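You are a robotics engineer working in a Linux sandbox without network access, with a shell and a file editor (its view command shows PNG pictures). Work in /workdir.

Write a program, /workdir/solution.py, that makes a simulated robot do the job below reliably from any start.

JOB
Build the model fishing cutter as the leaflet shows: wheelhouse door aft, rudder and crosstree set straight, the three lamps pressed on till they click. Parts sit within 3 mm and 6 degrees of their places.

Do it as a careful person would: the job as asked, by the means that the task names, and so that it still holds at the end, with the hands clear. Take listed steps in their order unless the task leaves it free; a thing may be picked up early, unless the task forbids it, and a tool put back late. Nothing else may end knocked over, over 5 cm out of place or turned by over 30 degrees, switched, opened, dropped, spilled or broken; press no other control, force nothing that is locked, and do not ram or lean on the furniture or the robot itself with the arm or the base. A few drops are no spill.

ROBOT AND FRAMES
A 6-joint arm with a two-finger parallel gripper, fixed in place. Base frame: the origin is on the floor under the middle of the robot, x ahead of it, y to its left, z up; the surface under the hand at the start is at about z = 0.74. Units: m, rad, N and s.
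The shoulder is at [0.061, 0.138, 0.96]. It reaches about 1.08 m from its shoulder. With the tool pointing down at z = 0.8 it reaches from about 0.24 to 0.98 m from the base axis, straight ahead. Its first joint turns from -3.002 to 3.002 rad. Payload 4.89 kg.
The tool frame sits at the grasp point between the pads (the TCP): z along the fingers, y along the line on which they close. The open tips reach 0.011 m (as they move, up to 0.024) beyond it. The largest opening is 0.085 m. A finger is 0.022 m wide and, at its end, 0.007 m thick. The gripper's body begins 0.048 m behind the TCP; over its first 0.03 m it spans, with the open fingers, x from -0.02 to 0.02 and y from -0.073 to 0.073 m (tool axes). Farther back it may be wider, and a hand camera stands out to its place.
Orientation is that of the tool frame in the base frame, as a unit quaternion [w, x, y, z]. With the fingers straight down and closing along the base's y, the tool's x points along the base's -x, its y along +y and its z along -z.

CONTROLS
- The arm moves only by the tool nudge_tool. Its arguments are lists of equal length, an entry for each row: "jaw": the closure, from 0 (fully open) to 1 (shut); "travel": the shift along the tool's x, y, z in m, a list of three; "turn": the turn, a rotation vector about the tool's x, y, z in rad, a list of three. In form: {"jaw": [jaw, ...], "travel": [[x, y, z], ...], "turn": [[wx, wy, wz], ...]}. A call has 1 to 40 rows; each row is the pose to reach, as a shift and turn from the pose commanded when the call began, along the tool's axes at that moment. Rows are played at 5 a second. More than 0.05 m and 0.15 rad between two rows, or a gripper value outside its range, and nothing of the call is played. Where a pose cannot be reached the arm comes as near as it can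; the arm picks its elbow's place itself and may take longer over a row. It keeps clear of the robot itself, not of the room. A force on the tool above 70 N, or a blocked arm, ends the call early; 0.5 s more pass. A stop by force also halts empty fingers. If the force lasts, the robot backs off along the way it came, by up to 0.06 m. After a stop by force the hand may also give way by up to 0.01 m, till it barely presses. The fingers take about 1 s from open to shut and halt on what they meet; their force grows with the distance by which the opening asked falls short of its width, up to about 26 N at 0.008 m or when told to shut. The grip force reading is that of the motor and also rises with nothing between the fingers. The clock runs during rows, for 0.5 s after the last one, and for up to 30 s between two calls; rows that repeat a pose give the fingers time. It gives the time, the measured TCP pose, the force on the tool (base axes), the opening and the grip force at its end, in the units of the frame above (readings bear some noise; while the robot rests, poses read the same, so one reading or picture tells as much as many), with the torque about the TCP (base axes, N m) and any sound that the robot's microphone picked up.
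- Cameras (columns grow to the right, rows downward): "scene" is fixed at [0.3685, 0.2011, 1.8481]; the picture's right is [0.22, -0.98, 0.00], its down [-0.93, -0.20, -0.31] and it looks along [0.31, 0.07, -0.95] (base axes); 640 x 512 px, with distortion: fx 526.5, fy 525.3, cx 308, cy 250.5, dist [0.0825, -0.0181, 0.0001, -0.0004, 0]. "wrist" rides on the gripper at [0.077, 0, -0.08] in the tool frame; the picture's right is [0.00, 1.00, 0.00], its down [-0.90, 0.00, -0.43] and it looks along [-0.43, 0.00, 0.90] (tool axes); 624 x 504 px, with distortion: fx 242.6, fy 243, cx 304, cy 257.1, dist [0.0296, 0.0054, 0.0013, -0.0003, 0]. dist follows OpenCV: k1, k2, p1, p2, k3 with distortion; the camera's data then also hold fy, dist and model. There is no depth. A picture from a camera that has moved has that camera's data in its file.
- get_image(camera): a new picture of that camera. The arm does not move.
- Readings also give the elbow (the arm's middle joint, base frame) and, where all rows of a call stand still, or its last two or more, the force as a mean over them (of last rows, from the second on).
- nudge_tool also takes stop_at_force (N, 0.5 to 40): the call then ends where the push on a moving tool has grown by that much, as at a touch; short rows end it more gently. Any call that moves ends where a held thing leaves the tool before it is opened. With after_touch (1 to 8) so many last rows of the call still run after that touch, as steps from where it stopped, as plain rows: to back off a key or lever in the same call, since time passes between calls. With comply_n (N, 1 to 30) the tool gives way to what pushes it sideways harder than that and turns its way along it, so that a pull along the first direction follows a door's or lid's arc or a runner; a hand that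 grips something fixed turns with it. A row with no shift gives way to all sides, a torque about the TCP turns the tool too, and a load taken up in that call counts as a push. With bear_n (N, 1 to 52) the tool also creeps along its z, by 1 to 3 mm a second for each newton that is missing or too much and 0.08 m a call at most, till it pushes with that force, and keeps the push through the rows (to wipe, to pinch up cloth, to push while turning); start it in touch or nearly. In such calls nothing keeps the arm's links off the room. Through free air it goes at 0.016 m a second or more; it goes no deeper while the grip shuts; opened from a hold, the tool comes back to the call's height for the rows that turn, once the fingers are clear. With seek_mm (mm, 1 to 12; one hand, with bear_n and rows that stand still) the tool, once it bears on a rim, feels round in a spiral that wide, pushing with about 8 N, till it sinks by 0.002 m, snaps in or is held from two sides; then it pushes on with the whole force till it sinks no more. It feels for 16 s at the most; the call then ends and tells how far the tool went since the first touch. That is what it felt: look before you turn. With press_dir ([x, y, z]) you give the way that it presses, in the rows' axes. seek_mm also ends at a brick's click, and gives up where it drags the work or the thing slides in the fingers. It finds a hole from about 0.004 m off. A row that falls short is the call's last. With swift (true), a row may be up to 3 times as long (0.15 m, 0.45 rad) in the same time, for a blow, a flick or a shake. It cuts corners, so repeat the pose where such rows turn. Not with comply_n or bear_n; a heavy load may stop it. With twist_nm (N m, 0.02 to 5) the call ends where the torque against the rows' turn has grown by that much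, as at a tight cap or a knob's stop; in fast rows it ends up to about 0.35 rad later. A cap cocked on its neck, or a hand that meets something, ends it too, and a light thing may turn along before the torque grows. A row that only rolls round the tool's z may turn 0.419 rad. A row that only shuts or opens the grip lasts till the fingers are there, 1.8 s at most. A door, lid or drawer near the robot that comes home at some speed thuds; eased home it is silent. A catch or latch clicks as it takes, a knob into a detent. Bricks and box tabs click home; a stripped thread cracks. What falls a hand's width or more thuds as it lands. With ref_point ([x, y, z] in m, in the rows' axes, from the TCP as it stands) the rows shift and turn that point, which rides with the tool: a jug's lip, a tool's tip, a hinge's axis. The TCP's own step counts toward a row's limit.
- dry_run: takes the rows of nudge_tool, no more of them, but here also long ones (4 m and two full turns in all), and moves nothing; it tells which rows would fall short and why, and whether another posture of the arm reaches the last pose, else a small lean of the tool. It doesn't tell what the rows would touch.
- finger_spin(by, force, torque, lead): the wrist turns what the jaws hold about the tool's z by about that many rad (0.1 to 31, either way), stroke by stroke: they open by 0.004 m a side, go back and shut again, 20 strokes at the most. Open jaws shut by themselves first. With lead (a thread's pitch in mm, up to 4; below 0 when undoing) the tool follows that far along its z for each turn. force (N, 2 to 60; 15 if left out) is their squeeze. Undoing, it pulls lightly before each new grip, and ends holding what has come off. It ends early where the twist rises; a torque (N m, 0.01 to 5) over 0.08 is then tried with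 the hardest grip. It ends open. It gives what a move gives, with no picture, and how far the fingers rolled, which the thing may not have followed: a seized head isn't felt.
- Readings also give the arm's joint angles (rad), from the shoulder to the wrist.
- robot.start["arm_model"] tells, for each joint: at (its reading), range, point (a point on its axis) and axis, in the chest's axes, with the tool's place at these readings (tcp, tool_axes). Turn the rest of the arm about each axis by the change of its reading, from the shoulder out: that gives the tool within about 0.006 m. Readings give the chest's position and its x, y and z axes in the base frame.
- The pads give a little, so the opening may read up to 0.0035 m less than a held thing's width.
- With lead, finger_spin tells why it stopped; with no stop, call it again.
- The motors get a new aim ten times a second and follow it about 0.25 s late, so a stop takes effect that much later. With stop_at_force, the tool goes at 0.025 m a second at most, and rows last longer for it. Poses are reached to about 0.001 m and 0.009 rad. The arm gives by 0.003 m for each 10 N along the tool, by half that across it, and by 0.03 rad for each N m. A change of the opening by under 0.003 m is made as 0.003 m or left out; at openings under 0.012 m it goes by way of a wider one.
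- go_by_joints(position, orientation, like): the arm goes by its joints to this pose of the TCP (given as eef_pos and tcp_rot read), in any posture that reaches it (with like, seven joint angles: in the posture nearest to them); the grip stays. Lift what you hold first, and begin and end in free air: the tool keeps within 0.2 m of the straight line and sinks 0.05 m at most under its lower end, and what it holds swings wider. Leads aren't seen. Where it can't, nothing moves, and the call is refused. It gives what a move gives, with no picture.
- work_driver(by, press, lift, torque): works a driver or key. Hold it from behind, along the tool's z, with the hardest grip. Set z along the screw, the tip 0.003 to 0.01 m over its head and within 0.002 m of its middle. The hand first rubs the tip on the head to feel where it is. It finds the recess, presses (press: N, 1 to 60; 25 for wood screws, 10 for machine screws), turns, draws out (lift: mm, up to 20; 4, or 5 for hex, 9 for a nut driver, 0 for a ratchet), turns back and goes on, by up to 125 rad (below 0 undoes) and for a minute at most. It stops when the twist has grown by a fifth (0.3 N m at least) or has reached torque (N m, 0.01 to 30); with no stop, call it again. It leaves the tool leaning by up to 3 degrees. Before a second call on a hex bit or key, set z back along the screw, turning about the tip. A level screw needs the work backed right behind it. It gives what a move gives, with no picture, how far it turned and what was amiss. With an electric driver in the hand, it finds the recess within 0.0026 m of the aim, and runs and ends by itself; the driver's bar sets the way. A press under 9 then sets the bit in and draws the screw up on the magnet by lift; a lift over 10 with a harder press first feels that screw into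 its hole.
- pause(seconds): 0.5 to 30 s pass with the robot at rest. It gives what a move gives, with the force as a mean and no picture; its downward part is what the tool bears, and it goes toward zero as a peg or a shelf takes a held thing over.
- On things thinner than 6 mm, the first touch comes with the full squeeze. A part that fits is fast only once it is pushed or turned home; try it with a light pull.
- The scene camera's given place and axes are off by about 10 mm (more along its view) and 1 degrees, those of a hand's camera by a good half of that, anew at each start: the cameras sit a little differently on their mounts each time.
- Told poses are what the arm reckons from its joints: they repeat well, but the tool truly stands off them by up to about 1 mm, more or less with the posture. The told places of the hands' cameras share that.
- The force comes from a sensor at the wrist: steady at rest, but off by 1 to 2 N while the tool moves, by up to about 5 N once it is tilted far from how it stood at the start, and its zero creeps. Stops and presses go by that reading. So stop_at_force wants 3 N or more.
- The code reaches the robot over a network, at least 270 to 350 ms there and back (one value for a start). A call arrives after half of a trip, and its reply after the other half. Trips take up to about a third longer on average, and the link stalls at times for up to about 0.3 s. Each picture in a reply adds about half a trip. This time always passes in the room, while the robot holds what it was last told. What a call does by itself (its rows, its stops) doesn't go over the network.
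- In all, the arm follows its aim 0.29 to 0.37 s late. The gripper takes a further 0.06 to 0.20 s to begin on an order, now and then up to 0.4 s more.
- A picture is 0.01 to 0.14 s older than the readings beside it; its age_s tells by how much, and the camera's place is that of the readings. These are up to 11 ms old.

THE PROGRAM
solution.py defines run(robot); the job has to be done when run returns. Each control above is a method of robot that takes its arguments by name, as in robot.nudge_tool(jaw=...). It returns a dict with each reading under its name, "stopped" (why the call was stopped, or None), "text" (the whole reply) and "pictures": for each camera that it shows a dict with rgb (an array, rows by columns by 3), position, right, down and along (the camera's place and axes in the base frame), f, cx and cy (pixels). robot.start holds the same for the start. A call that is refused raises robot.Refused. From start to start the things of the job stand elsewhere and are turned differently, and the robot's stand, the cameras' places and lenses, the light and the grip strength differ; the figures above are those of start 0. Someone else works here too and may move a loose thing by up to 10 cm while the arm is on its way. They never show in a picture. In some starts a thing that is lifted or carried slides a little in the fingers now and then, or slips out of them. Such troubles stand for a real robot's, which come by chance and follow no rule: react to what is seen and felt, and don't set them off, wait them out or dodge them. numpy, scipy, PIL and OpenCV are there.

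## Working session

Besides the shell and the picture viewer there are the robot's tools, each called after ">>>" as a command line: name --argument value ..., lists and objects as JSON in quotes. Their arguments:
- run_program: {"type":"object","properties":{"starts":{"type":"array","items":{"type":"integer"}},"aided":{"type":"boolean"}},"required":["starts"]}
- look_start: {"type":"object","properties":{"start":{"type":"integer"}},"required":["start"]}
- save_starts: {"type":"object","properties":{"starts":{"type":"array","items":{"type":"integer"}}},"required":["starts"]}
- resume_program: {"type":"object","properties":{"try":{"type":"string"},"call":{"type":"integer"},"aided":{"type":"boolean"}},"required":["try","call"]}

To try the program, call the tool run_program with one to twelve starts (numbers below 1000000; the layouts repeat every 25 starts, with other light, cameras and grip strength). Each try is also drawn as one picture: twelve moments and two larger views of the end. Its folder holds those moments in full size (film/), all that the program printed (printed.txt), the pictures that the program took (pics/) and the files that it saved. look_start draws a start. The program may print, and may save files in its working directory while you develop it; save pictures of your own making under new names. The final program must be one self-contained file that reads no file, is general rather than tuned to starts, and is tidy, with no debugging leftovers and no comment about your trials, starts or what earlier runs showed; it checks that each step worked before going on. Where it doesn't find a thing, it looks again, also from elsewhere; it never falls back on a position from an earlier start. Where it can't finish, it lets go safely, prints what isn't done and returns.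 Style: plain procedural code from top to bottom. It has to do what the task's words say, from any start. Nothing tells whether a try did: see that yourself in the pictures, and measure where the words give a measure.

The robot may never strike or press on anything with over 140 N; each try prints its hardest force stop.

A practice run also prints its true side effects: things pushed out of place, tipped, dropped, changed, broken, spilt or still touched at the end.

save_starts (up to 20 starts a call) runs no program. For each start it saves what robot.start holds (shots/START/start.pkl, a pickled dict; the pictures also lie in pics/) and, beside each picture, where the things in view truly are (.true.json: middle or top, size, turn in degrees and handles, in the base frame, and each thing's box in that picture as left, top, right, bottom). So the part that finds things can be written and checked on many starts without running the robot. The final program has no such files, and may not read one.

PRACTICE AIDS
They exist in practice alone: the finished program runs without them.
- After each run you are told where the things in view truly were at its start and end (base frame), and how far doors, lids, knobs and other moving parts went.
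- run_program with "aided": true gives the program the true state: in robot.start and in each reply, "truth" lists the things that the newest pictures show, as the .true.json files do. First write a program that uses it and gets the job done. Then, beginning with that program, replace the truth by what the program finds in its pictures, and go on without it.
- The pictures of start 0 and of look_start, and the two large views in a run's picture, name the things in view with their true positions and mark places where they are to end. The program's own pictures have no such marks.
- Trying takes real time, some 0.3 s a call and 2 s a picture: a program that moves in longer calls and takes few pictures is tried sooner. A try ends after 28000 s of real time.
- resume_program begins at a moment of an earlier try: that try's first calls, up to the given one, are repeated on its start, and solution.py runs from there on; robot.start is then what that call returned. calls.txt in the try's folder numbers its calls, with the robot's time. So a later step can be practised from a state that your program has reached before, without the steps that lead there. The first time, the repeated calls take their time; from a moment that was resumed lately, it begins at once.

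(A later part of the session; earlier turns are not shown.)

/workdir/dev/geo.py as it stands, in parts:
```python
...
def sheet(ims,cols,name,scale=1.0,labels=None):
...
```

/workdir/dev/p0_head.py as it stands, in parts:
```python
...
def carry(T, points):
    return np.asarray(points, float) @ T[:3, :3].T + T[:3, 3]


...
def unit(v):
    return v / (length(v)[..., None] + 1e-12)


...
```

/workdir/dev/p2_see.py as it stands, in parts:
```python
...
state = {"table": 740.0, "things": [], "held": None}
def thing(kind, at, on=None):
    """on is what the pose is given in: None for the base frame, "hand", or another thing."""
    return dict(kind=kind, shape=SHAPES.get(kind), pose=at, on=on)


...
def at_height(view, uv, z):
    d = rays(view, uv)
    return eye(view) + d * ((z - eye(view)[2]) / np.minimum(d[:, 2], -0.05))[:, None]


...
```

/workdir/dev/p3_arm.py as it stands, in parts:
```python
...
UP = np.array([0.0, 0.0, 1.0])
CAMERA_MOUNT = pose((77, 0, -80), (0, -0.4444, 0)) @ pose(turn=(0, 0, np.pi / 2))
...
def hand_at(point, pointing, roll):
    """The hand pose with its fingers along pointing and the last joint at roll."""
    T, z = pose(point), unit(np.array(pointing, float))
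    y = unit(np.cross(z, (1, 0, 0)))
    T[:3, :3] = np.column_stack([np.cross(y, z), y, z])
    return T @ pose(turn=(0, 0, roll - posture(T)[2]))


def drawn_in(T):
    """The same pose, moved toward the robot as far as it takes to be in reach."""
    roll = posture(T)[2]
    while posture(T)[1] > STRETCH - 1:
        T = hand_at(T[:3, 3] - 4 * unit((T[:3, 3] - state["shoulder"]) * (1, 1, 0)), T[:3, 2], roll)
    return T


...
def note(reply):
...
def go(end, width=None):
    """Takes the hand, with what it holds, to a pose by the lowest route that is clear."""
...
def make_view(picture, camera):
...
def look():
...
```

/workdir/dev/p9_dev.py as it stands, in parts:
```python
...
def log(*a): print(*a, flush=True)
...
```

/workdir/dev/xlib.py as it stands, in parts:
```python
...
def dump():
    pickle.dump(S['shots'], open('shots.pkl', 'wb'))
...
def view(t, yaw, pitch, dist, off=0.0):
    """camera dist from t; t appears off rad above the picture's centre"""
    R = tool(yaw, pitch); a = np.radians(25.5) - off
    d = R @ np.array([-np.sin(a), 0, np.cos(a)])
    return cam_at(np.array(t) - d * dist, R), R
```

View /workdir/v/a.png

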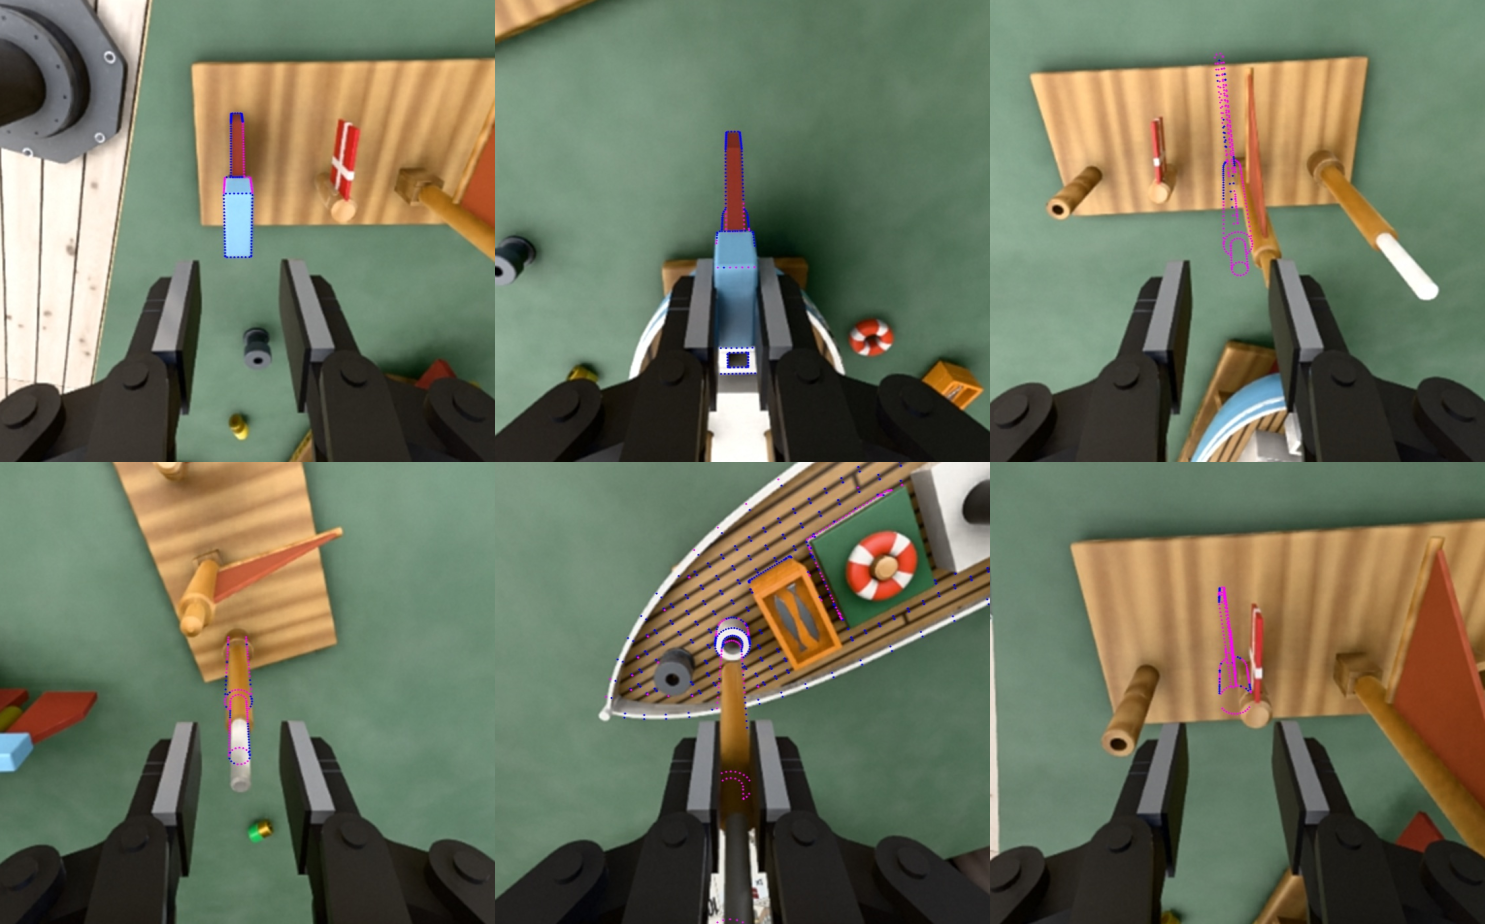

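```bash
cd /workdir/runs/008_start11; sed -n '/== red lamp/,/placed red/p' printed.txt | grep -vE "^(eef|tcp|joint|elbow|chest|width|gripper)" | cut -c1-250; sed -n '66,84p' calls.txt | cut -c1-260; cd /workdir/dev; python -c "
from geo import *
import glob
fs=[glob.glob('../runs/008_start11/o%03d*'%i)[0] for i in (15,16,17,18,30,31)]
sheet([cv2.imread(f)[350:850,350:900,::-1] for f in fs],3,'a.png',0.9)"
```

```text
== red lamp t None
 plan 10.12 14.6 lean [45. 45.] 0.5
  go [ 507. -269.  801.] height 921 gap 20.8 wanted 20
   play 20 {} [-0.6 -0.4  0.1] [-0.9 -0.3  0.9] 29.6 
   picture 15
 close red lamp [0.78] [-0.04  0.03 -0.34 -0.    0.    0.  ]
   play 12 {'stop_at_force': 10} [0.2 0.3 0.6] [ 0.2 -0.8  0.8] 29.6 
   play 4 {} [0.1 0.1 0.2] [ 0.4 -0.8  1.5] 14.8 
   play 5 {} [-0.3  0.  -0.2] [-0.7 -1.  -0.2] 14.8 
  go [709. -32. 963.] height 921 gap 24.4 wanted 20
   play 26 {} [ 0.5  0.3 -1.2] [-1.8  1.2  0.6] 14.8 
   play 2 {} [-0.8  0.1  0.3] [-1.5  1.4  0.2] 14.8 
   picture 16
 hover red lamp [0.51 0.83] [ 0.44 -0.51  0.49  0.3  -0.13  0.  ] hull [-0.18  0.15  0.23  0.    0.    0.08] [-0.18  0.15  0.23  0.    0.    0.08]
   play 3 {} [ 0.9  0.1 -0.1] [-1.9  1.4  0.3] 14.8 
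  at [-0.7  -0.07 14.31]
   play 10 {'stop_at_force': 4} [ 0.4 -0.   4.7] [-1.6  1.9  0.4] 14.8 stopped in row 7: the force on the tool changed by as much as was asked; the commanded pose now lies on the row's line, as far along as the tool got
  at [-0.4  -0.15 10.25] time: 214.7
ft_force: [-1.6, 1.9, 0.4]
torque: [-0.19, -0.18, -0.17]
   play 2 {'bear_n': 8, 'seek_mm': 3, 'press_dir': [0.7092958451109388, -0.009545488655977187, 0.7048462866148035]} [-0.1  0.1 -8.3] [-1.5  1.9  1.8] 14.8 stopped in row 2: it sank and bears again, or is held from two sides; the commanded pose is now
  seek [-0.78 -0.35  2.29] time: 218.1
ft_force: [-1.5, 1.9, 1.8]
mean force: [-1.66, 3.3, 6.04]
torque: [-0.19, -0.13, -0.13]
the tool went since the first touch: [0.0001, 0.0, -0.0082]
stopped in row 2: it sank and bears again, or is held from two sides; the comma
   play 19 {'stop_at_force': 25} [-0.1  0.3 15.5] [0.4 1.7 3.7] 14.8 stopped in row 16: the force on the tool changed by as much as was asked; the commanded pose now lies on the row's line, as far along as the tool got
  end [-0.93 -0.65  0.78] time: 222.2
ft_force: [0.4, 1.7, 3.7]
torque: [-0.26, -0.06, -0.18]
   play 3 {} [ 0.   0.1 -0.7] [-1.9  1.6  0.2] 23.6 
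   play 2 {} [0. 0. 0.] [-1.7  1.4  0.4] 23.6 
   play 6 {} [ 0.5 -0.6 -0. ] [-1.   0.9 -0.2] 23.6 
   picture 17
 placed red lamp [0.68 0.88] [-2.95  0.08  0.09 -0.18  0.35  0.54]
66 158.0 s get_image
67 161.4 s nudge_tool
68 163.8 s nudge_tool
69 165.7 s nudge_tool
70 169.7 s nudge_tool
71 171.0 s nudge_tool
72 171.3 s get_image
73 173.6 s nudge_tool
74 176.7 s nudge_tool
75 178.7 s nudge_tool
76 181.5 s nudge_tool
77 183.4 s nudge_tool
78 184.8 s nudge_tool
79 187.0 s nudge_tool
80 187.3 s get_image
81 193.8 s nudge_tool
82 194.2 s get_image
83 197.8 s nudge_tool
84 200.2 s nudge_tool
```

View /workdir/v/a.png

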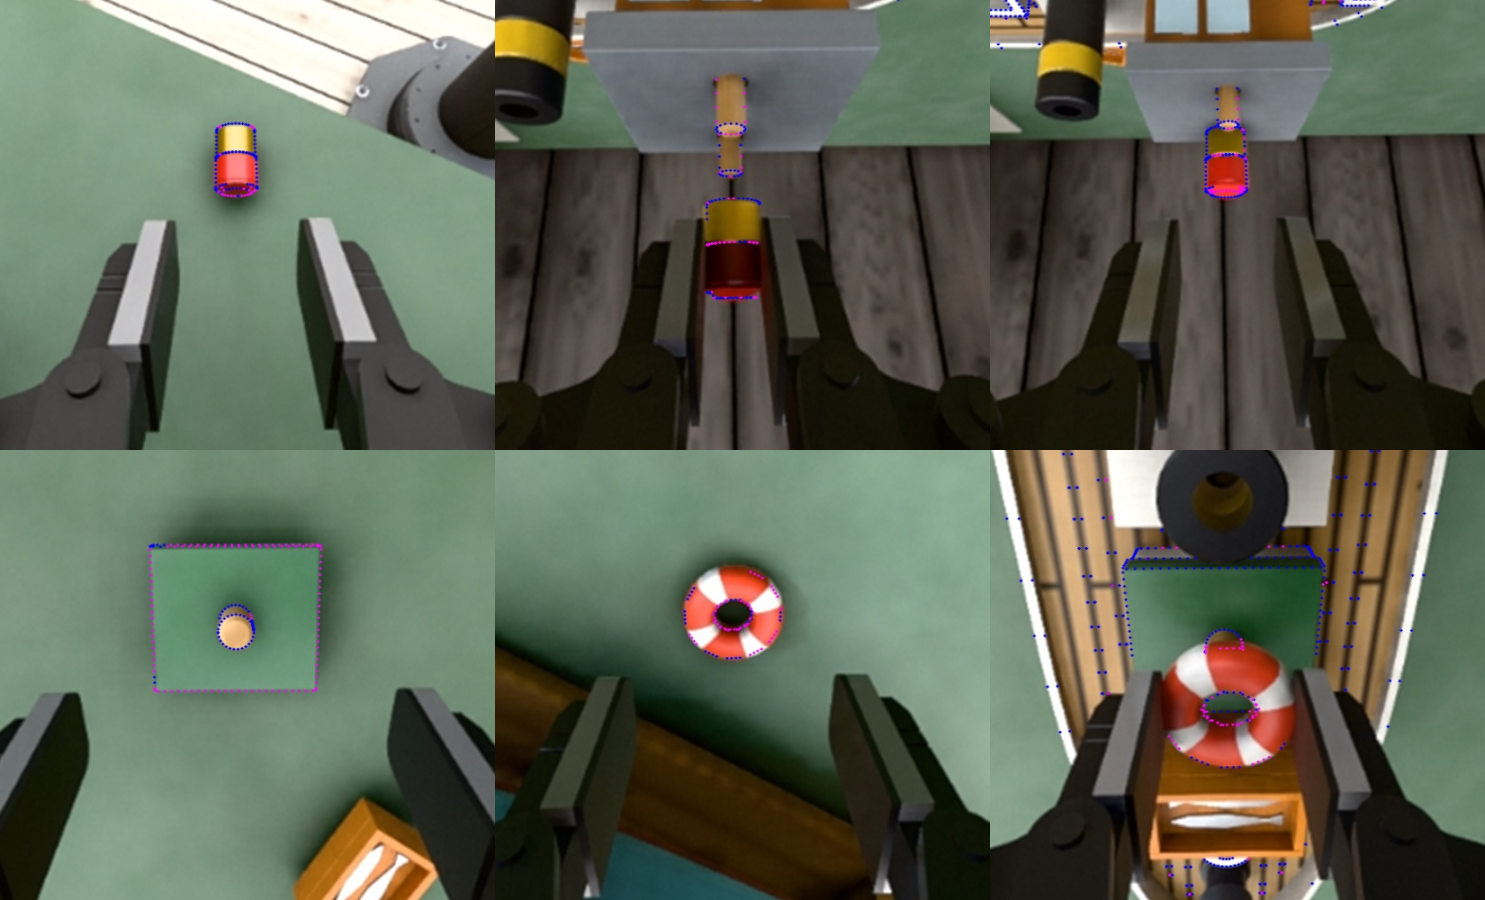

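```bash
cd /workdir/dev; cat > e2.py <<'E'

def cloth_points(view):
    rgb = cv2.blur(view["rgb"], (3, 3))
    green = ((rgb[..., 1] > 1.12 * rgb[..., 0]) & (rgb[..., 1] > 1.1 * rgb[..., 2]) & (rgb[..., 1] > 50)).astype(np.uint8)
    count, label, stats, _ = cv2.connectedComponentsWithStats(cv2.erode(green, np.ones((3, 3))))
    large = np.flatnonzero(stats[1:, 4] > 2500) + 1
    return at_height(view, np.argwhere(np.isin(label, large))[::3, ::-1], state["table"])[:, :2]

def polar(bearing, radius, z):
    return state["shoulder"] * (1, 1, 0) + (radius * np.cos(bearing), radius * np.sin(bearing), z)

def facing(target, pointing, roll, distance):
    T = hand_at(target, pointing, roll)
    for _ in range(3):
        T = hand_at(target - T[:3, :3] @ carry(CAMERA_MOUNT, (0, -0.15 * distance, distance)), pointing, roll)
    return drawn_in(T)

def obstacles(*a): return np.array([[0, 0, 0.]])

def run(robot):
    state.update(robot=robot, offset=np.zeros(3), shoulder=np.array([60, 0, 960.]), jaw=0.0)
    note(robot.start)
    state["camera"] = thing("camera", CAMERA_MOUNT, "hand")
    scene = make_view(robot.start["pictures"]["scene"], None)
    outline_ = cv2.convexHull(cloth_points(scene).astype(np.float32))
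    bs = [b for b in np.radians(np.arange(-150, 150, 2)) if cv2.pointPolygonTest(outline_, tuple(polar(b, 700, 0)[:2]), False) > 0]
    log(np.degrees([bs[0], bs[-1]]))
    views = []
    for radius, roll, shares in ((570, 0, (0.83, 0.5, 0.17)), (830, 1.5, (0.15, 0.38, 0.62, 0.85))):
        for share in shares:
            go(drawn_in(hand_at(polar(bs[0] + share * (bs[-1] - bs[0]), radius, 1030), -UP, roll)))
            views.append(look())
    hull = [t for t in robot.start["truth"] if t["name"] == "cutter hull"][0]
    target = np.r_[np.array(hull["centre"][:2]) * 1000, 822]
    out = unit((target - state["shoulder"]) * (1, 1, 0)); left = np.cross(UP, out)
    for roll, tilt in ((2.5, 0 * out), (0.8, 0.45 * left), (-0.8, 0.45 * out), (-2.5, -0.45 * left)):
        log(go(facing(target, tilt - UP, roll, 260)))
        views.append(look())
    pickle.dump(dict(views=[{k: v[k] for k in ("raw", "hand", "lens", "dist")} for v in views], start=robot.start), open("survey.pkl", "wb"))
E
cat p0_head.py p1_models.py p2_see.py p3_arm.py p4_plan.py p9_dev.py e2.py > ../solution.py
```

```text
(no output)
```

>>> run_program --starts '[0,1,2,3,4,5,6,7,8,9,10,11]' --aided true

```text
start 0: the program ran to its end; ended at 58 s after 22 calls; force stops 0; side effects: none; picture: runs/009_start0/film.png
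truly, at the start (base frame, m): cutter hull middle [0.755, 0.38, 0.821], turned 176.0 degrees; engine casing middle [0.637, 0.015, 0.76], turned -71.0 degrees; wheelhouse middle [0.496, -0.161, 0.76], turned -70.0 degrees; wheelhouse roof middle [0.481, 0.147, 0.744], turned -123.0 degrees; funnel middle [0.718, 0.127, 0.764], turned 99.0 degrees; fish hatch middle [0.603, 0.249, 0.755], turned -98.0 degrees; lifebuoy middle [0.557, 0.495, 0.745], turned 173.0 degrees; fish box middle [0.683, 0.224, 0.751], turned 9.0 degrees; fish box middle [0.74, -0.069, 0.751], turned -19.0 degrees; capstan middle [0.459, 0.483, 0.752], turned -68.0 degrees; main mast middle [0.72, 0.582, 0.822], turned -117.0 degrees; crosstree middle [0.465, -0.065, 0.744], turned -79.0 degrees; mizzen mast middle [0.684, 0.638, 0.82], turned -117.0 degrees; danish flag middle [0.627, 0.649, 0.782], turned -117.0 degrees; rudder middle [0.577, 0.677, 0.792], turned -117.0 degrees; red side lamp middle [0.637, 0.503, 0.747], turned -118.0 degrees
truly, at the end (base frame, m): cutter hull middle [0.755, 0.38, 0.821], turned 176.0 degrees; engine casing middle [0.637, 0.015, 0.76], turned -71.0 degrees; wheelhouse middle [0.496, -0.161, 0.76], turned -70.0 degrees; wheelhouse roof middle [0.481, 0.147, 0.744], turned -123.0 degrees; funnel middle [0.718, 0.127, 0.764], turned 99.0 degrees; fish hatch middle [0.603, 0.249, 0.755], turned -98.0 degrees; lifebuoy middle [0.557, 0.495, 0.745], turned 173.0 degrees; fish box middle [0.683, 0.224, 0.751], turned 9.0 degrees; fish box middle [0.74, -0.069, 0.751], turned -19.0 degrees; capstan middle [0.459, 0.483, 0.752], turned -68.0 degrees; main mast middle [0.72, 0.582, 0.822], turned -117.0 degrees; crosstree middle [0.465, -0.065, 0.744], turned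 -79.0 degrees; mizzen mast middle [0.684, 0.638, 0.82], turned -117.0 degrees; danish flag middle [0.627, 0.649, 0.782], turned -117.0 degrees; rudder middle [0.577, 0.677, 0.792], turned -117.0 degrees; red side lamp middle [0.637, 0.503, 0.747], turned -118.0 degrees
[-30.  64.]
  go [ 441.  424. 1030.] height 1030 gap 30.0 wanted 20
   play 11 {} [-0.2  0.1  0.1] [-0.2 -0.2  0.2] 85.2 
   picture 0
  go [ 605.  167. 1030.] height 1030 gap 30.0 wanted 20
   play 10 {} [ 1.  -0.2  0.6] [-0.3  0.1 -0.2] 85.2 
   picture 1
  go [ 613. -138. 1030.] height 1030 gap 30.0 wanted 20
   play 10 {} [-0.4  0.  -1.2] [-0.4  0.4  0.1] 85.2 
   picture 2
  go [ 858. -227. 1030.] height 1029 gap 30.0 wanted 20
   play 26 {} [-0.2 -0.3 -1.2] [-0.4  0.6 -0.1] 85.2 
   picture 3
  go [ 886.   83. 1030.] height 1029 gap 30.0 wanted 20
   play 10 {} [-1.   0.3 -0.2] [-0.1 -0.2  0.1] 85.2 
   picture 4
  go [ 791.  393. 1030.] height 1030 gap 30.0 wanted 20
   play 10 {} [1.  0.3 1.6] [-0.4  0.2 -0.3] 85.2 
   picture 5
  go [ 595.  635. 1030.] height 1030 gap 30.0 wanted 20
   play 10 {} [-0.4 -1.3  0.3] [-0.1 -0.9  0.1] 85.2 
   picture 6
  go [755. 380. 994.] height 994 gap 30.0 wanted 20
   play 24 {} [-0.2  1.1 -0.7] [-0.1 -0.1 -0.2] 85.2 
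True
   picture 7
  go [789. 318. 978.] height 978 gap 30.0 wanted 20
   play 19 {} [ 0.2 -0.5  0.1] [-0.8  1.1 -0.1] 85.2 
True
   picture 8
  go [693. 347. 979.] height 979 gap 30.0 wanted 20
   play 32 {} [ 0.4  0.4 -0.2] [ 0.  -1.   0.9] 85.2 
True
   picture 9
  go [721. 442. 978.] height 978 gap 30.0 wanted 20
   play 35 {} [-1.3  0.5  0.2] [ 0.4 -1.6 -0.1] 85.2 
True
   picture 10

start 1: the program ran to its end; ended at 57 s after 22 calls; force stops 0; side effects: none; picture: runs/009_start1/film.png
truly, at the start (base frame, m): cutter hull middle [0.538, -0.611, 0.821], turned -136.0 degrees; engine casing middle [0.688, -0.801, 0.76], turned -137.0 degrees; wheelhouse middle [0.464, -0.412, 0.76], turned 175.0 degrees; wheelhouse roof middle [0.406, -0.951, 0.744], turned 130.0 degrees; funnel middle [0.554, -0.737, 0.764], turned -44.0 degrees; fish hatch middle [0.355, -0.815, 0.755], turned 22.0 degrees; lifebuoy middle [0.525, -0.35, 0.745], turned -47.0 degrees; fish box middle [0.344, -0.589, 0.751], turned -28.0 degrees; fish box middle [0.125, -0.806, 0.751], turned 79.0 degrees; capstan middle [0.176, -0.669, 0.752], turned 60.0 degrees; main mast middle [0.727, -0.375, 0.822], turned -142.0 degrees; crosstree middle [0.212, -1.006, 0.744], turned 126.0 degrees; mizzen mast middle [0.719, -0.309, 0.82], turned -142.0 degrees; danish flag middle [0.673, -0.274, 0.782], turned -142.0 degrees; rudder middle [0.64, -0.228, 0.792], turned -142.0 degrees; red side lamp middle [0.404, -0.487, 0.747], turned 149.0 degrees
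truly, at the end (base frame, m): cutter hull middle [0.538, -0.611, 0.821], turned -136.0 degrees; engine casing middle [0.688, -0.801, 0.76], turned -137.0 degrees; wheelhouse middle [0.464, -0.412, 0.76], turned 175.0 degrees; wheelhouse roof middle [0.406, -0.951, 0.744], turned 130.0 degrees; funnel middle [0.554, -0.737, 0.764], turned -44.0 degrees; fish hatch middle [0.355, -0.815, 0.755], turned 22.0 degrees; lifebuoy middle [0.525, -0.35, 0.745], turned -47.0 degrees; fish box middle [0.344, -0.589, 0.751], turned -28.0 degrees; fish box middle [0.125, -0.806, 0.751], turned 79.0 degrees; capstan middle [0.176, -0.669, 0.752], turned 60.0 degrees; crosstree middle [0.212, -1.006, 0.744], turned 126.0 degrees; mizzen mast middle [0.719, -0.309, 0.82], turned -142.0 degrees; danish flag middle [0.673, -0.274, 0.782], turned -142.0 degrees; rudder middle [0.64, -0.228, 0.792], turned -142.0 degrees; red side lamp middle [0.404, -0.487, 0.747], turned 149.0 degrees; green side lamp middle [0.764, -0.558, 0.747], turned 114.0 degrees
[-88.   0.]
  go [ 611. -147. 1030.] height 1030 gap 30.0 wanted 20
   play 17 {} [-0.6 -0.2 -0.3] [-0.2 -0.3  0.1] 85.1 
   picture 0
  go [ 470. -396. 1030.] height 1030 gap 30.0 wanted 20
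   play 9 {} [-1.   0.7  0.1] [0.7 0.7 0.1] 85.1 
   picture 1
  go [ 226. -545. 1030.] height 1030 gap 30.0 wanted 20
   play 9 {} [ 0.1 -0.5 -0.8] [-0.6 -0.1  0.1] 85.1 
   picture 2
  go [ 278. -801. 1030.] height 1030 gap 30.0 wanted 20
   play 26 {} [0.1 0.2 0.1] [ 0.   0.8 -0.7] 85.1 
   picture 3
  go [ 541. -676. 1030.] height 1030 gap 30.0 wanted 20
   play 9 {} [ 0.1 -0.  -0.2] [ 0.3 -0.4  0.1] 85.1 
   picture 4
  go [ 753. -457. 1030.] height 1030 gap 30.0 wanted 20
   play 10 {} [-0.6  0.3 -0.1] [-0.2 -0.2  0.5] 85.1 
   picture 5
  go [ 868. -190. 1030.] height 1030 gap 30.0 wanted 20
   play 9 {} [-0.2  0.1  1.8] [-0.5  0.1  0.1] 85.1 
   picture 6
  go [ 538. -611.  994.] height 994 gap 30.0 wanted 20
   play 30 {} [ 1.4 -0.8 -2.9] [ 0.4 -0.3  0. ] 85.1 
True
   picture 7
  go [ 482. -655.  978.] height 978 gap 30.0 wanted 20
   play 19 {} [ 0.3 -0.   0.5] [ 0.5  0.5 -0.5] 85.1 
True
   picture 8
  go [ 495. -556.  979.] height 979 gap 30.0 wanted 20
   play 32 {} [-0.   0.1  0.7] [0.1 0.1 0.7] 85.1 
True
   picture 9
  go [ 593. -567.  978.] height 978 gap 30.0 wanted 20
   play 35 {} [-0.  -0.4  0. ] [ 0.2 -0.4  0.6] 85.1 
True
   picture 10

start 2: the program ran to its end; ended at 55 s after 22 calls; force stops 0; side effects: none; picture: runs/009_start2/film.png
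truly, at the start (base frame, m): cutter hull middle [0.477, -0.639, 0.821], turned -31.0 degrees; engine casing middle [0.088, -0.861, 0.76], turned 150.0 degrees; wheelhouse middle [0.229, -0.621, 0.76], turned 91.0 degrees; wheelhouse roof middle [0.28, -0.772, 0.744], turned 141.0 degrees; funnel middle [0.318, -0.688, 0.764], turned 54.0 degrees; fish hatch middle [0.132, -0.974, 0.755], turned -137.0 degrees; lifebuoy middle [0.495, -0.299, 0.745], turned 164.0 degrees; fish box middle [0.249, -0.903, 0.751], turned -126.0 degrees; fish box middle [0.267, -0.482, 0.751], turned -152.0 degrees; capstan middle [0.463, -0.856, 0.752], turned 0.0 degrees; main mast middle [0.719, -0.589, 0.822], turned -159.0 degrees; crosstree middle [0.192, -0.832, 0.744], turned -64.0 degrees; mizzen mast middle [0.73, -0.524, 0.82], turned -159.0 degrees; danish flag middle [0.695, -0.477, 0.782], turned -159.0 degrees; rudder middle [0.676, -0.423, 0.792], turned -159.0 degrees; red side lamp middle [0.552, -0.327, 0.747], turned -19.0 degrees
truly, at the end (base frame, m): cutter hull middle [0.477, -0.639, 0.821], turned -31.0 degrees; engine casing middle [0.088, -0.861, 0.76], turned 150.0 degrees; wheelhouse middle [0.229, -0.621, 0.76], turned 91.0 degrees; wheelhouse roof middle [0.28, -0.772, 0.744], turned 141.0 degrees; funnel middle [0.318, -0.688, 0.764], turned 54.0 degrees; fish hatch middle [0.132, -0.974, 0.755], turned -137.0 degrees; lifebuoy middle [0.495, -0.299, 0.745], turned 164.0 degrees; fish box middle [0.249, -0.903, 0.751], turned -126.0 degrees; fish box middle [0.267, -0.482, 0.751], turned -152.0 degrees; capstan middle [0.463, -0.856, 0.752], turned 0.0 degrees; main mast middle [0.719, -0.589, 0.822], turned -159.0 degrees; crosstree middle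 [0.192, -0.832, 0.744], turned -64.0 degrees; mizzen mast middle [0.73, -0.524, 0.82], turned -159.0 degrees; danish flag middle [0.695, -0.477, 0.782], turned -159.0 degrees; rudder middle [0.676, -0.423, 0.792], turned -159.0 degrees; red side lamp middle [0.552, -0.327, 0.747], turned -19.0 degrees
[-96. -26.]
  go [ 510. -350. 1030.] height 1029 gap 30.0 wanted 20
   play 24 {} [-0.2 -0.6  0.4] [-0.7  0.4 -0.2] 85.2 
   picture 0
  go [ 336. -499. 1030.] height 1030 gap 30.0 wanted 20
   play 8 {} [ 0.7 -0.3 -0.9] [-0.2  0.6  0. ] 85.2 
   picture 1
  go [ 119. -567. 1030.] height 1029 gap 30.0 wanted 20
   play 8 {} [0.  0.  0.8] [-0.1  0.  -0.1] 85.2 
   picture 2
  go [ 125. -827. 1030.] height 1030 gap 30.0 wanted 20
   play 26 {} [-0.5 -0.   0.3] [-0.2  1.3 -0.3] 85.2 
   picture 3
  go [ 352. -777. 1030.] height 1030 gap 30.0 wanted 20
   play 8 {} [ 0.1  0.4 -0.2] [-0.6 -0.5 -0.1] 85.2 
   picture 4
  go [ 564. -659. 1030.] height 1030 gap 30.0 wanted 20
   play 8 {} [-0.9  1.2  0.5] [-0.2  0.2 -0.1] 85.2 
   picture 5
  go [ 727. -494. 1030.] height 1030 gap 30.0 wanted 20
   play 8 {} [-0.2  0.4  0.2] [-0.8  0.3  0.3] 85.2 
   picture 6
  go [ 477. -639.  994.] height 994 gap 30.0 wanted 20
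   play 24 {} [ 0.1 -1.3  0.9] [ 0.6  0.3 -0.2] 85.2 
True
   picture 7
  go [ 418. -678.  978.] height 978 gap 30.0 wanted 20
   play 19 {} [ 1.  -0.3 -0.3] [ 0.7  0.7 -0.5] 85.2 
True
   picture 8
  go [ 439. -580.  979.] height 978 gap 30.0 wanted 20
   play 32 {} [-0.9 -0.   0.2] [0.2 0.7 0.7] 85.2 
True
   picture 9
  go [ 536. -600.  978.] height 978 gap 30.0 wanted 20
   play 35 {} [ 0.2 -0.4 -0.3] [-0.8  0.1 -0.4] 85.2 
True
   picture 10

start 3: the program ran to its end; ended at 58 s after 22 calls; force stops 0; side effects: none; picture: runs/009_start3/film.png
truly, at the start (base frame, m): cutter hull middle [0.47, -0.603, 0.821], turned -135.0 degrees; engine casing middle [0.265, -0.81, 0.76], turned -170.0 degrees; wheelhouse middle [0.298, -0.583, 0.76], turned -149.0 degrees; wheelhouse roof middle [0.172, -0.879, 0.744], turned 166.0 degrees; funnel middle [0.363, -0.531, 0.764], turned -1.0 degrees; fish hatch middle [0.063, -0.728, 0.755], turned -150.0 degrees; lifebuoy middle [0.326, -0.47, 0.745], turned -30.0 degrees; fish box middle [0.56, -0.774, 0.751], turned -99.0 degrees; fish box middle [0.338, -0.879, 0.751], turned -26.0 degrees; capstan middle [0.588, -0.707, 0.752], turned -26.0 degrees; main mast middle [0.773, -0.446, 0.822], turned -144.0 degrees; crosstree middle [0.136, -0.608, 0.744], turned 13.0 degrees; mizzen mast middle [0.767, -0.381, 0.82], turned -144.0 degrees; danish flag middle [0.722, -0.344, 0.782], turned -144.0 degrees; rudder middle [0.689, -0.297, 0.792], turned -144.0 degrees; red side lamp middle [0.533, -0.244, 0.747], turned -101.0 degrees
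truly, at the end (base frame, m): cutter hull middle [0.47, -0.603, 0.821], turned -135.0 degrees; engine casing middle [0.265, -0.81, 0.76], turned -170.0 degrees; wheelhouse middle [0.298, -0.583, 0.76], turned -149.0 degrees; wheelhouse roof middle [0.172, -0.879, 0.744], turned 166.0 degrees; funnel middle [0.363, -0.531, 0.764], turned -1.0 degrees; fish hatch middle [0.063, -0.728, 0.755], turned -150.0 degrees; lifebuoy middle [0.326, -0.47, 0.745], turned -30.0 degrees; fish box middle [0.56, -0.774, 0.751], turned -99.0 degrees; fish box middle [0.338, -0.879, 0.751], turned -26.0 degrees; capstan middle [0.588, -0.707, 0.752], turned -26.0 degrees; main mast middle [0.773, -0.446, 0.822], turned -144.0 degrees; crosstree middle [0.136, -0.608, 0.744], turned 13.0 degrees; mizzen mast middle [0.767, -0.381, 0.82], turned -144.0 degrees; rudder middle [0.689, -0.297, 0.792], turned -144.0 degrees; red side lamp middle [0.533, -0.244, 0.747], turned -101.0 degrees; green side lamp middle [0.509, -0.295, 0.747], turned -6.0 degrees
[-96.  -2.]
  go [ 602. -176. 1030.] height 1030 gap 30.0 wanted 20
   play 10 {} [ 0.1 -0.2  0. ] [-0.5  0.1 -0.1] 85.2 
   picture 0
  go [ 434. -430. 1030.] height 1026 gap 30.0 wanted 20
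   play 10 {} [-0.8  0.2 -0.5] [0.1 0.5 0.1] 85.2 
   picture 1
  go [ 159. -561. 1030.] height 1029 gap 30.0 wanted 20
   play 10 {} [0.1 0.7 0.5] [0.3 0.4 0.1] 85.2 
   picture 2
  go [ 177. -822. 1030.] height 1030 gap 30.0 wanted 20
   play 26 {} [-0.3 -0.5  1. ] [-0.8 -0.2 -0.1] 85.2 
   picture 3
  go [ 471. -721. 1030.] height 1030 gap 30.0 wanted 20
   play 10 {} [ 0.2 -0.1 -0.8] [-0.9  0.   0.5] 85.2 
   picture 4
  go [ 717. -508. 1030.] height 1029 gap 30.0 wanted 20
   play 10 {} [ 0.2  0.1 -0.9] [-0.5  0.1 -0.1] 85.2 
   picture 5
  go [ 857. -230. 1030.] height 1029 gap 30.0 wanted 20
   play 10 {} [-0.1  0.1  0.4] [-0.6  0.   0.2] 85.2 
   picture 6
  go [ 470. -603.  994.] height 994 gap 30.0 wanted 20
   play 30 {} [-1.4  1.7 -1.2] [0.  0.6 0.2] 85.2 
True
   picture 7
  go [ 412. -643.  978.] height 978 gap 30.0 wanted 20
   play 20 {} [-0.4 -0.6 -0.4] [-0.2  1.4 -0.9] 85.2 
True
   picture 8
  go [ 431. -545.  979.] height 978 gap 30.0 wanted 20
   play 32 {} [ 0.4 -0.2  0.1] [-0.1 -0.3  0.1] 85.2 
True
   picture 9
  go [ 528. -563.  978.] height 978 gap 30.0 wanted 20
   play 38 {} [0.4 0.6 0.3] [-0.9 -0.8  0.5] 85.2 
True
   picture 10

start 4: the program ran to its end; ended at 61 s after 22 calls; force stops 0; side effects: none; picture: runs/009_start4/film.png
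truly, at the start (base frame, m): cutter hull middle [0.523, -0.58, 0.821], turned 29.0 degrees; engine casing middle [0.349, -0.833, 0.76], turned -29.0 degrees; wheelhouse middle [0.239, -0.772, 0.76], turned -165.0 degrees; wheelhouse roof middle [0.097, -0.851, 0.744], turned 171.0 degrees; funnel middle [0.55, -0.201, 0.764], turned 69.0 degrees; fish hatch middle [0.178, -0.572, 0.755], turned -52.0 degrees; lifebuoy middle [0.518, -0.374, 0.745], turned 133.0 degrees; fish box middle [0.412, -0.439, 0.751], turned 46.0 degrees; fish box middle [0.358, -0.526, 0.751], turned 140.0 degrees; capstan middle [0.389, -0.364, 0.752], turned 16.0 degrees; main mast middle [0.817, -0.35, 0.822], turned -135.0 degrees; crosstree middle [0.094, -0.695, 0.744], turned -131.0 degrees; mizzen mast middle [0.8, -0.285, 0.82], turned -135.0 degrees; danish flag middle [0.75, -0.257, 0.782], turned -135.0 degrees; rudder middle [0.711, -0.215, 0.792], turned -135.0 degrees; red side lamp middle [0.788, -0.178, 0.747], turned -63.0 degrees
truly, at the end (base frame, m): cutter hull middle [0.523, -0.58, 0.821], turned 29.0 degrees; engine casing middle [0.349, -0.833, 0.76], turned -29.0 degrees; wheelhouse middle [0.239, -0.772, 0.76], turned -165.0 degrees; wheelhouse roof middle [0.097, -0.851, 0.744], turned 171.0 degrees; funnel middle [0.55, -0.201, 0.764], turned 69.0 degrees; fish hatch middle [0.178, -0.572, 0.755], turned -52.0 degrees; lifebuoy middle [0.518, -0.374, 0.745], turned 133.0 degrees; fish box middle [0.412, -0.439, 0.751], turned 46.0 degrees; fish box middle [0.358, -0.526, 0.751], turned 140.0 degrees; capstan middle [0.389, -0.364, 0.752], turned 16.0 degrees; main mast middle [0.817, -0.35, 0.822], turned -135.0 degrees; crosstree middle [0.094, -0.695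, 0.744], turned -131.0 degrees; mizzen mast middle [0.8, -0.285, 0.82], turned -135.0 degrees; danish flag middle [0.75, -0.257, 0.782], turned -135.0 degrees; rudder middle [0.711, -0.215, 0.792], turned -135.0 degrees; red side lamp middle [0.788, -0.178, 0.747], turned -63.0 degrees
[-94.   4.]
  go [ 616. -125. 1030.] height 1030 gap 30.0 wanted 20
   play 15 {} [0.1 0.1 0.1] [0.4 0.  0.5] 85.1 
   picture 0
  go [ 463. -403. 1030.] height 1030 gap 30.0 wanted 20
   play 10 {} [-1.9  0.7 -0.1] [1.  0.4 0.4] 85.1 
   picture 1
  go [ 185. -556. 1030.] height 1030 gap 30.0 wanted 20
   play 10 {} [-0.1  0.2 -0.8] [0.5 0.6 0. ] 85.1 
   picture 2
  go [ 214. -816. 1030.] height 1029 gap 30.0 wanted 20
   play 26 {} [ 0.5  0.1 -0.8] [0.6 0.3 0.6] 85.1 
   picture 3
  go [ 515. -694. 1030.] height 1029 gap 30.0 wanted 20
   play 10 {} [-0.2 -0.7 -0.7] [0.6 0.1 0.6] 85.1 
   picture 4
  go [ 754. -455. 1030.] height 1030 gap 30.0 wanted 20
   play 11 {} [ 0.7 -1.1  0.6] [-0.3 -0.4 -0.3] 85.1 
   picture 5
  go [ 876. -154. 1030.] height 1030 gap 30.0 wanted 20
   play 10 {} [0.4 0.4 1. ] [ 0.2 -0.1  0.5] 85.1 
   picture 6
  go [ 523. -580.  994.] height 994 gap 30.0 wanted 20
   play 32 {} [ 0.8 -0.9  1. ] [1.1 0.4 0.3] 85.1 
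True
   picture 7
  go [ 468. -624.  978.] height 978 gap 30.0 wanted 20
   play 20 {} [-0.6 -0.2 -0.2] [ 1.6  0.2 -0.9] 85.1 
True
   picture 8
  go [ 479. -525.  979.] height 978 gap 30.0 wanted 20
   play 33 {} [ 0.5 -0.  -0.5] [ 0.6  0.7 -0.1] 85.1 
True
   picture 9
  go [ 578. -536.  978.] height 978 gap 30.0 wanted 20
   play 36 {} [-0.8  0.7  0.8] [-0.1  0.5  1.3] 85.1 
True
   picture 10

start 5: the program ran to its end; ended at 57 s after 22 calls; force stops 0; side effects: none; picture: runs/009_start5/film.png
truly, at the start (base frame, m): cutter hull middle [0.432, -0.659, 0.821], turned -133.0 degrees; engine casing middle [0.233, -0.848, 0.76], turned -147.0 degrees; wheelhouse middle [0.202, -0.661, 0.76], turned -117.0 degrees; wheelhouse roof middle [0.038, -0.872, 0.744], turned -118.0 degrees; funnel middle [0.422, -0.424, 0.764], turned -59.0 degrees; fish hatch middle [0.439, -0.822, 0.755], turned -76.0 degrees; lifebuoy middle [0.294, -0.621, 0.745], turned 167.0 degrees; fish box middle [0.393, -0.481, 0.751], turned -166.0 degrees; fish box middle [0.096, -0.796, 0.751], turned 61.0 degrees; capstan middle [0.134, -0.609, 0.752], turned 41.0 degrees; main mast middle [0.744, -0.458, 0.822], turned -123.0 degrees; crosstree middle [-0.009, -0.758, 0.744], turned 71.0 degrees; mizzen mast middle [0.716, -0.398, 0.82], turned -123.0 degrees; danish flag middle [0.661, -0.38, 0.782], turned -123.0 degrees; rudder middle [0.614, -0.348, 0.792], turned -123.0 degrees; red side lamp middle [0.384, -0.33, 0.747], turned -144.0 degrees
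truly, at the end (base frame, m): cutter hull middle [0.432, -0.659, 0.821], turned -133.0 degrees; engine casing middle [0.233, -0.848, 0.76], turned -147.0 degrees; wheelhouse middle [0.202, -0.661, 0.76], turned -117.0 degrees; wheelhouse roof middle [0.038, -0.872, 0.744], turned -118.0 degrees; funnel middle [0.422, -0.424, 0.764], turned -59.0 degrees; fish hatch middle [0.439, -0.822, 0.755], turned -76.0 degrees; lifebuoy middle [0.294, -0.621, 0.745], turned 167.0 degrees; fish box middle [0.393, -0.481, 0.751], turned -166.0 degrees; fish box middle [0.096, -0.796, 0.751], turned 61.0 degrees; capstan middle [0.134, -0.609, 0.752], turned 41.0 degrees; main mast middle [0.744, -0.458, 0.822], turned -123.0 degrees; crosstree middle [-0.009, -0.758, 0.744], turned 71.0 degrees; mizzen mast middle [0.716, -0.398, 0.82], turned -123.0 degrees; danish flag middle [0.661, -0.38, 0.782], turned -123.0 degrees; rudder middle [0.614, -0.348, 0.792], turned -123.0 degrees; red side lamp middle [0.384, -0.33, 0.747], turned -144.0 degrees
[-98. -12.]
  go [ 570. -255. 1030.] height 1029 gap 30.0 wanted 20
   play 13 {} [ 0.1 -0.6 -0.3] [-0.1 -0.2  0.1] 85.1 
   picture 0
  go [ 387. -467. 1030.] height 1030 gap 30.0 wanted 20
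   play 9 {} [-0.3  0.2 -0.2] [0.6 0.2 0.2] 85.1 
   picture 1
  go [ 126. -566. 1030.] height 1030 gap 30.0 wanted 20
   play 9 {} [0.1 0.5 1.1] [ 0.6  0.1 -0.1] 85.1 
   picture 2
  go [ 131. -827. 1030.] height 1030 gap 30.0 wanted 20
   play 26 {} [-0.7 -0.2 -0.9] [ 0.2  0.1 -0.1] 85.1 
   picture 3
  go [ 407. -754. 1030.] height 1029 gap 30.0 wanted 20
   play 9 {} [ 1.2 -1.1  1.8] [-0.3 -0.1  0.1] 85.1 
   picture 4
  go [ 650. -584. 1030.] height 1030 gap 30.0 wanted 20
   play 10 {} [-0.7  1.2 -1.1] [-0.2 -0.5  0.2] 85.1 
   picture 5
  go [ 813. -349. 1030.] height 1028 gap 30.0 wanted 20
   play 9 {} [ 0.  -0.7 -0.3] [-0.2 -0.3 -0.2] 85.1 
   picture 6
  go [ 432. -659.  994.] height 994 gap 30.0 wanted 20
   play 28 {} [-0.6  0.4  0.4] [0.1 0.5 0.1] 85.1 
True
   picture 7
  go [ 370. -694.  978.] height 978 gap 30.0 wanted 20
   play 20 {} [-0.1 -0.1 -0.7] [-0.1  0.4  0.2] 85.1 
True
   picture 8
  go [ 398. -598.  979.] height 977 gap 30.0 wanted 20
   play 33 {} [0.4 0.4 0.5] [-0.4  0.7 -0.8] 85.1 
True
   picture 9
  go [ 493. -624.  978.] height 978 gap 30.0 wanted 20
   play 36 {} [-0.1  0.2 -0.4] [-0.7 -0.5 -0.2] 85.1 
True
   picture 10

start 6: the program ran to its end; ended at 58 s after 22 calls; force stops 0; side effects: none; picture: runs/009_start6/film.png
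truly, at the start (base frame, m): cutter hull middle [0.396, -0.691, 0.821], turned -139.0 degrees; engine casing middle [0.243, -0.977, 0.76], turned 132.0 degrees; wheelhouse middle [0.055, -0.708, 0.76], turned -54.0 degrees; wheelhouse roof middle [0.106, -0.916, 0.744], turned 146.0 degrees; funnel middle [0.215, -0.689, 0.764], turned -147.0 degrees; fish hatch middle [0.127, -0.785, 0.755], turned 29.0 degrees; lifebuoy middle [0.306, -0.553, 0.745], turned 131.0 degrees; fish box middle [0.459, -0.799, 0.751], turned 64.0 degrees; fish box middle [0.038, -1.001, 0.751], turned 33.0 degrees; capstan middle [0.371, -0.908, 0.752], turned 31.0 degrees; main mast middle [0.668, -0.541, 0.822], turned -128.0 degrees; crosstree middle [-0.033, -0.825, 0.744], turned -123.0 degrees; mizzen mast middle [0.644, -0.479, 0.82], turned -128.0 degrees; danish flag middle [0.591, -0.457, 0.782], turned -128.0 degrees; rudder middle [0.547, -0.42, 0.792], turned -128.0 degrees; red side lamp middle [0.515, -0.778, 0.747], turned -7.0 degrees
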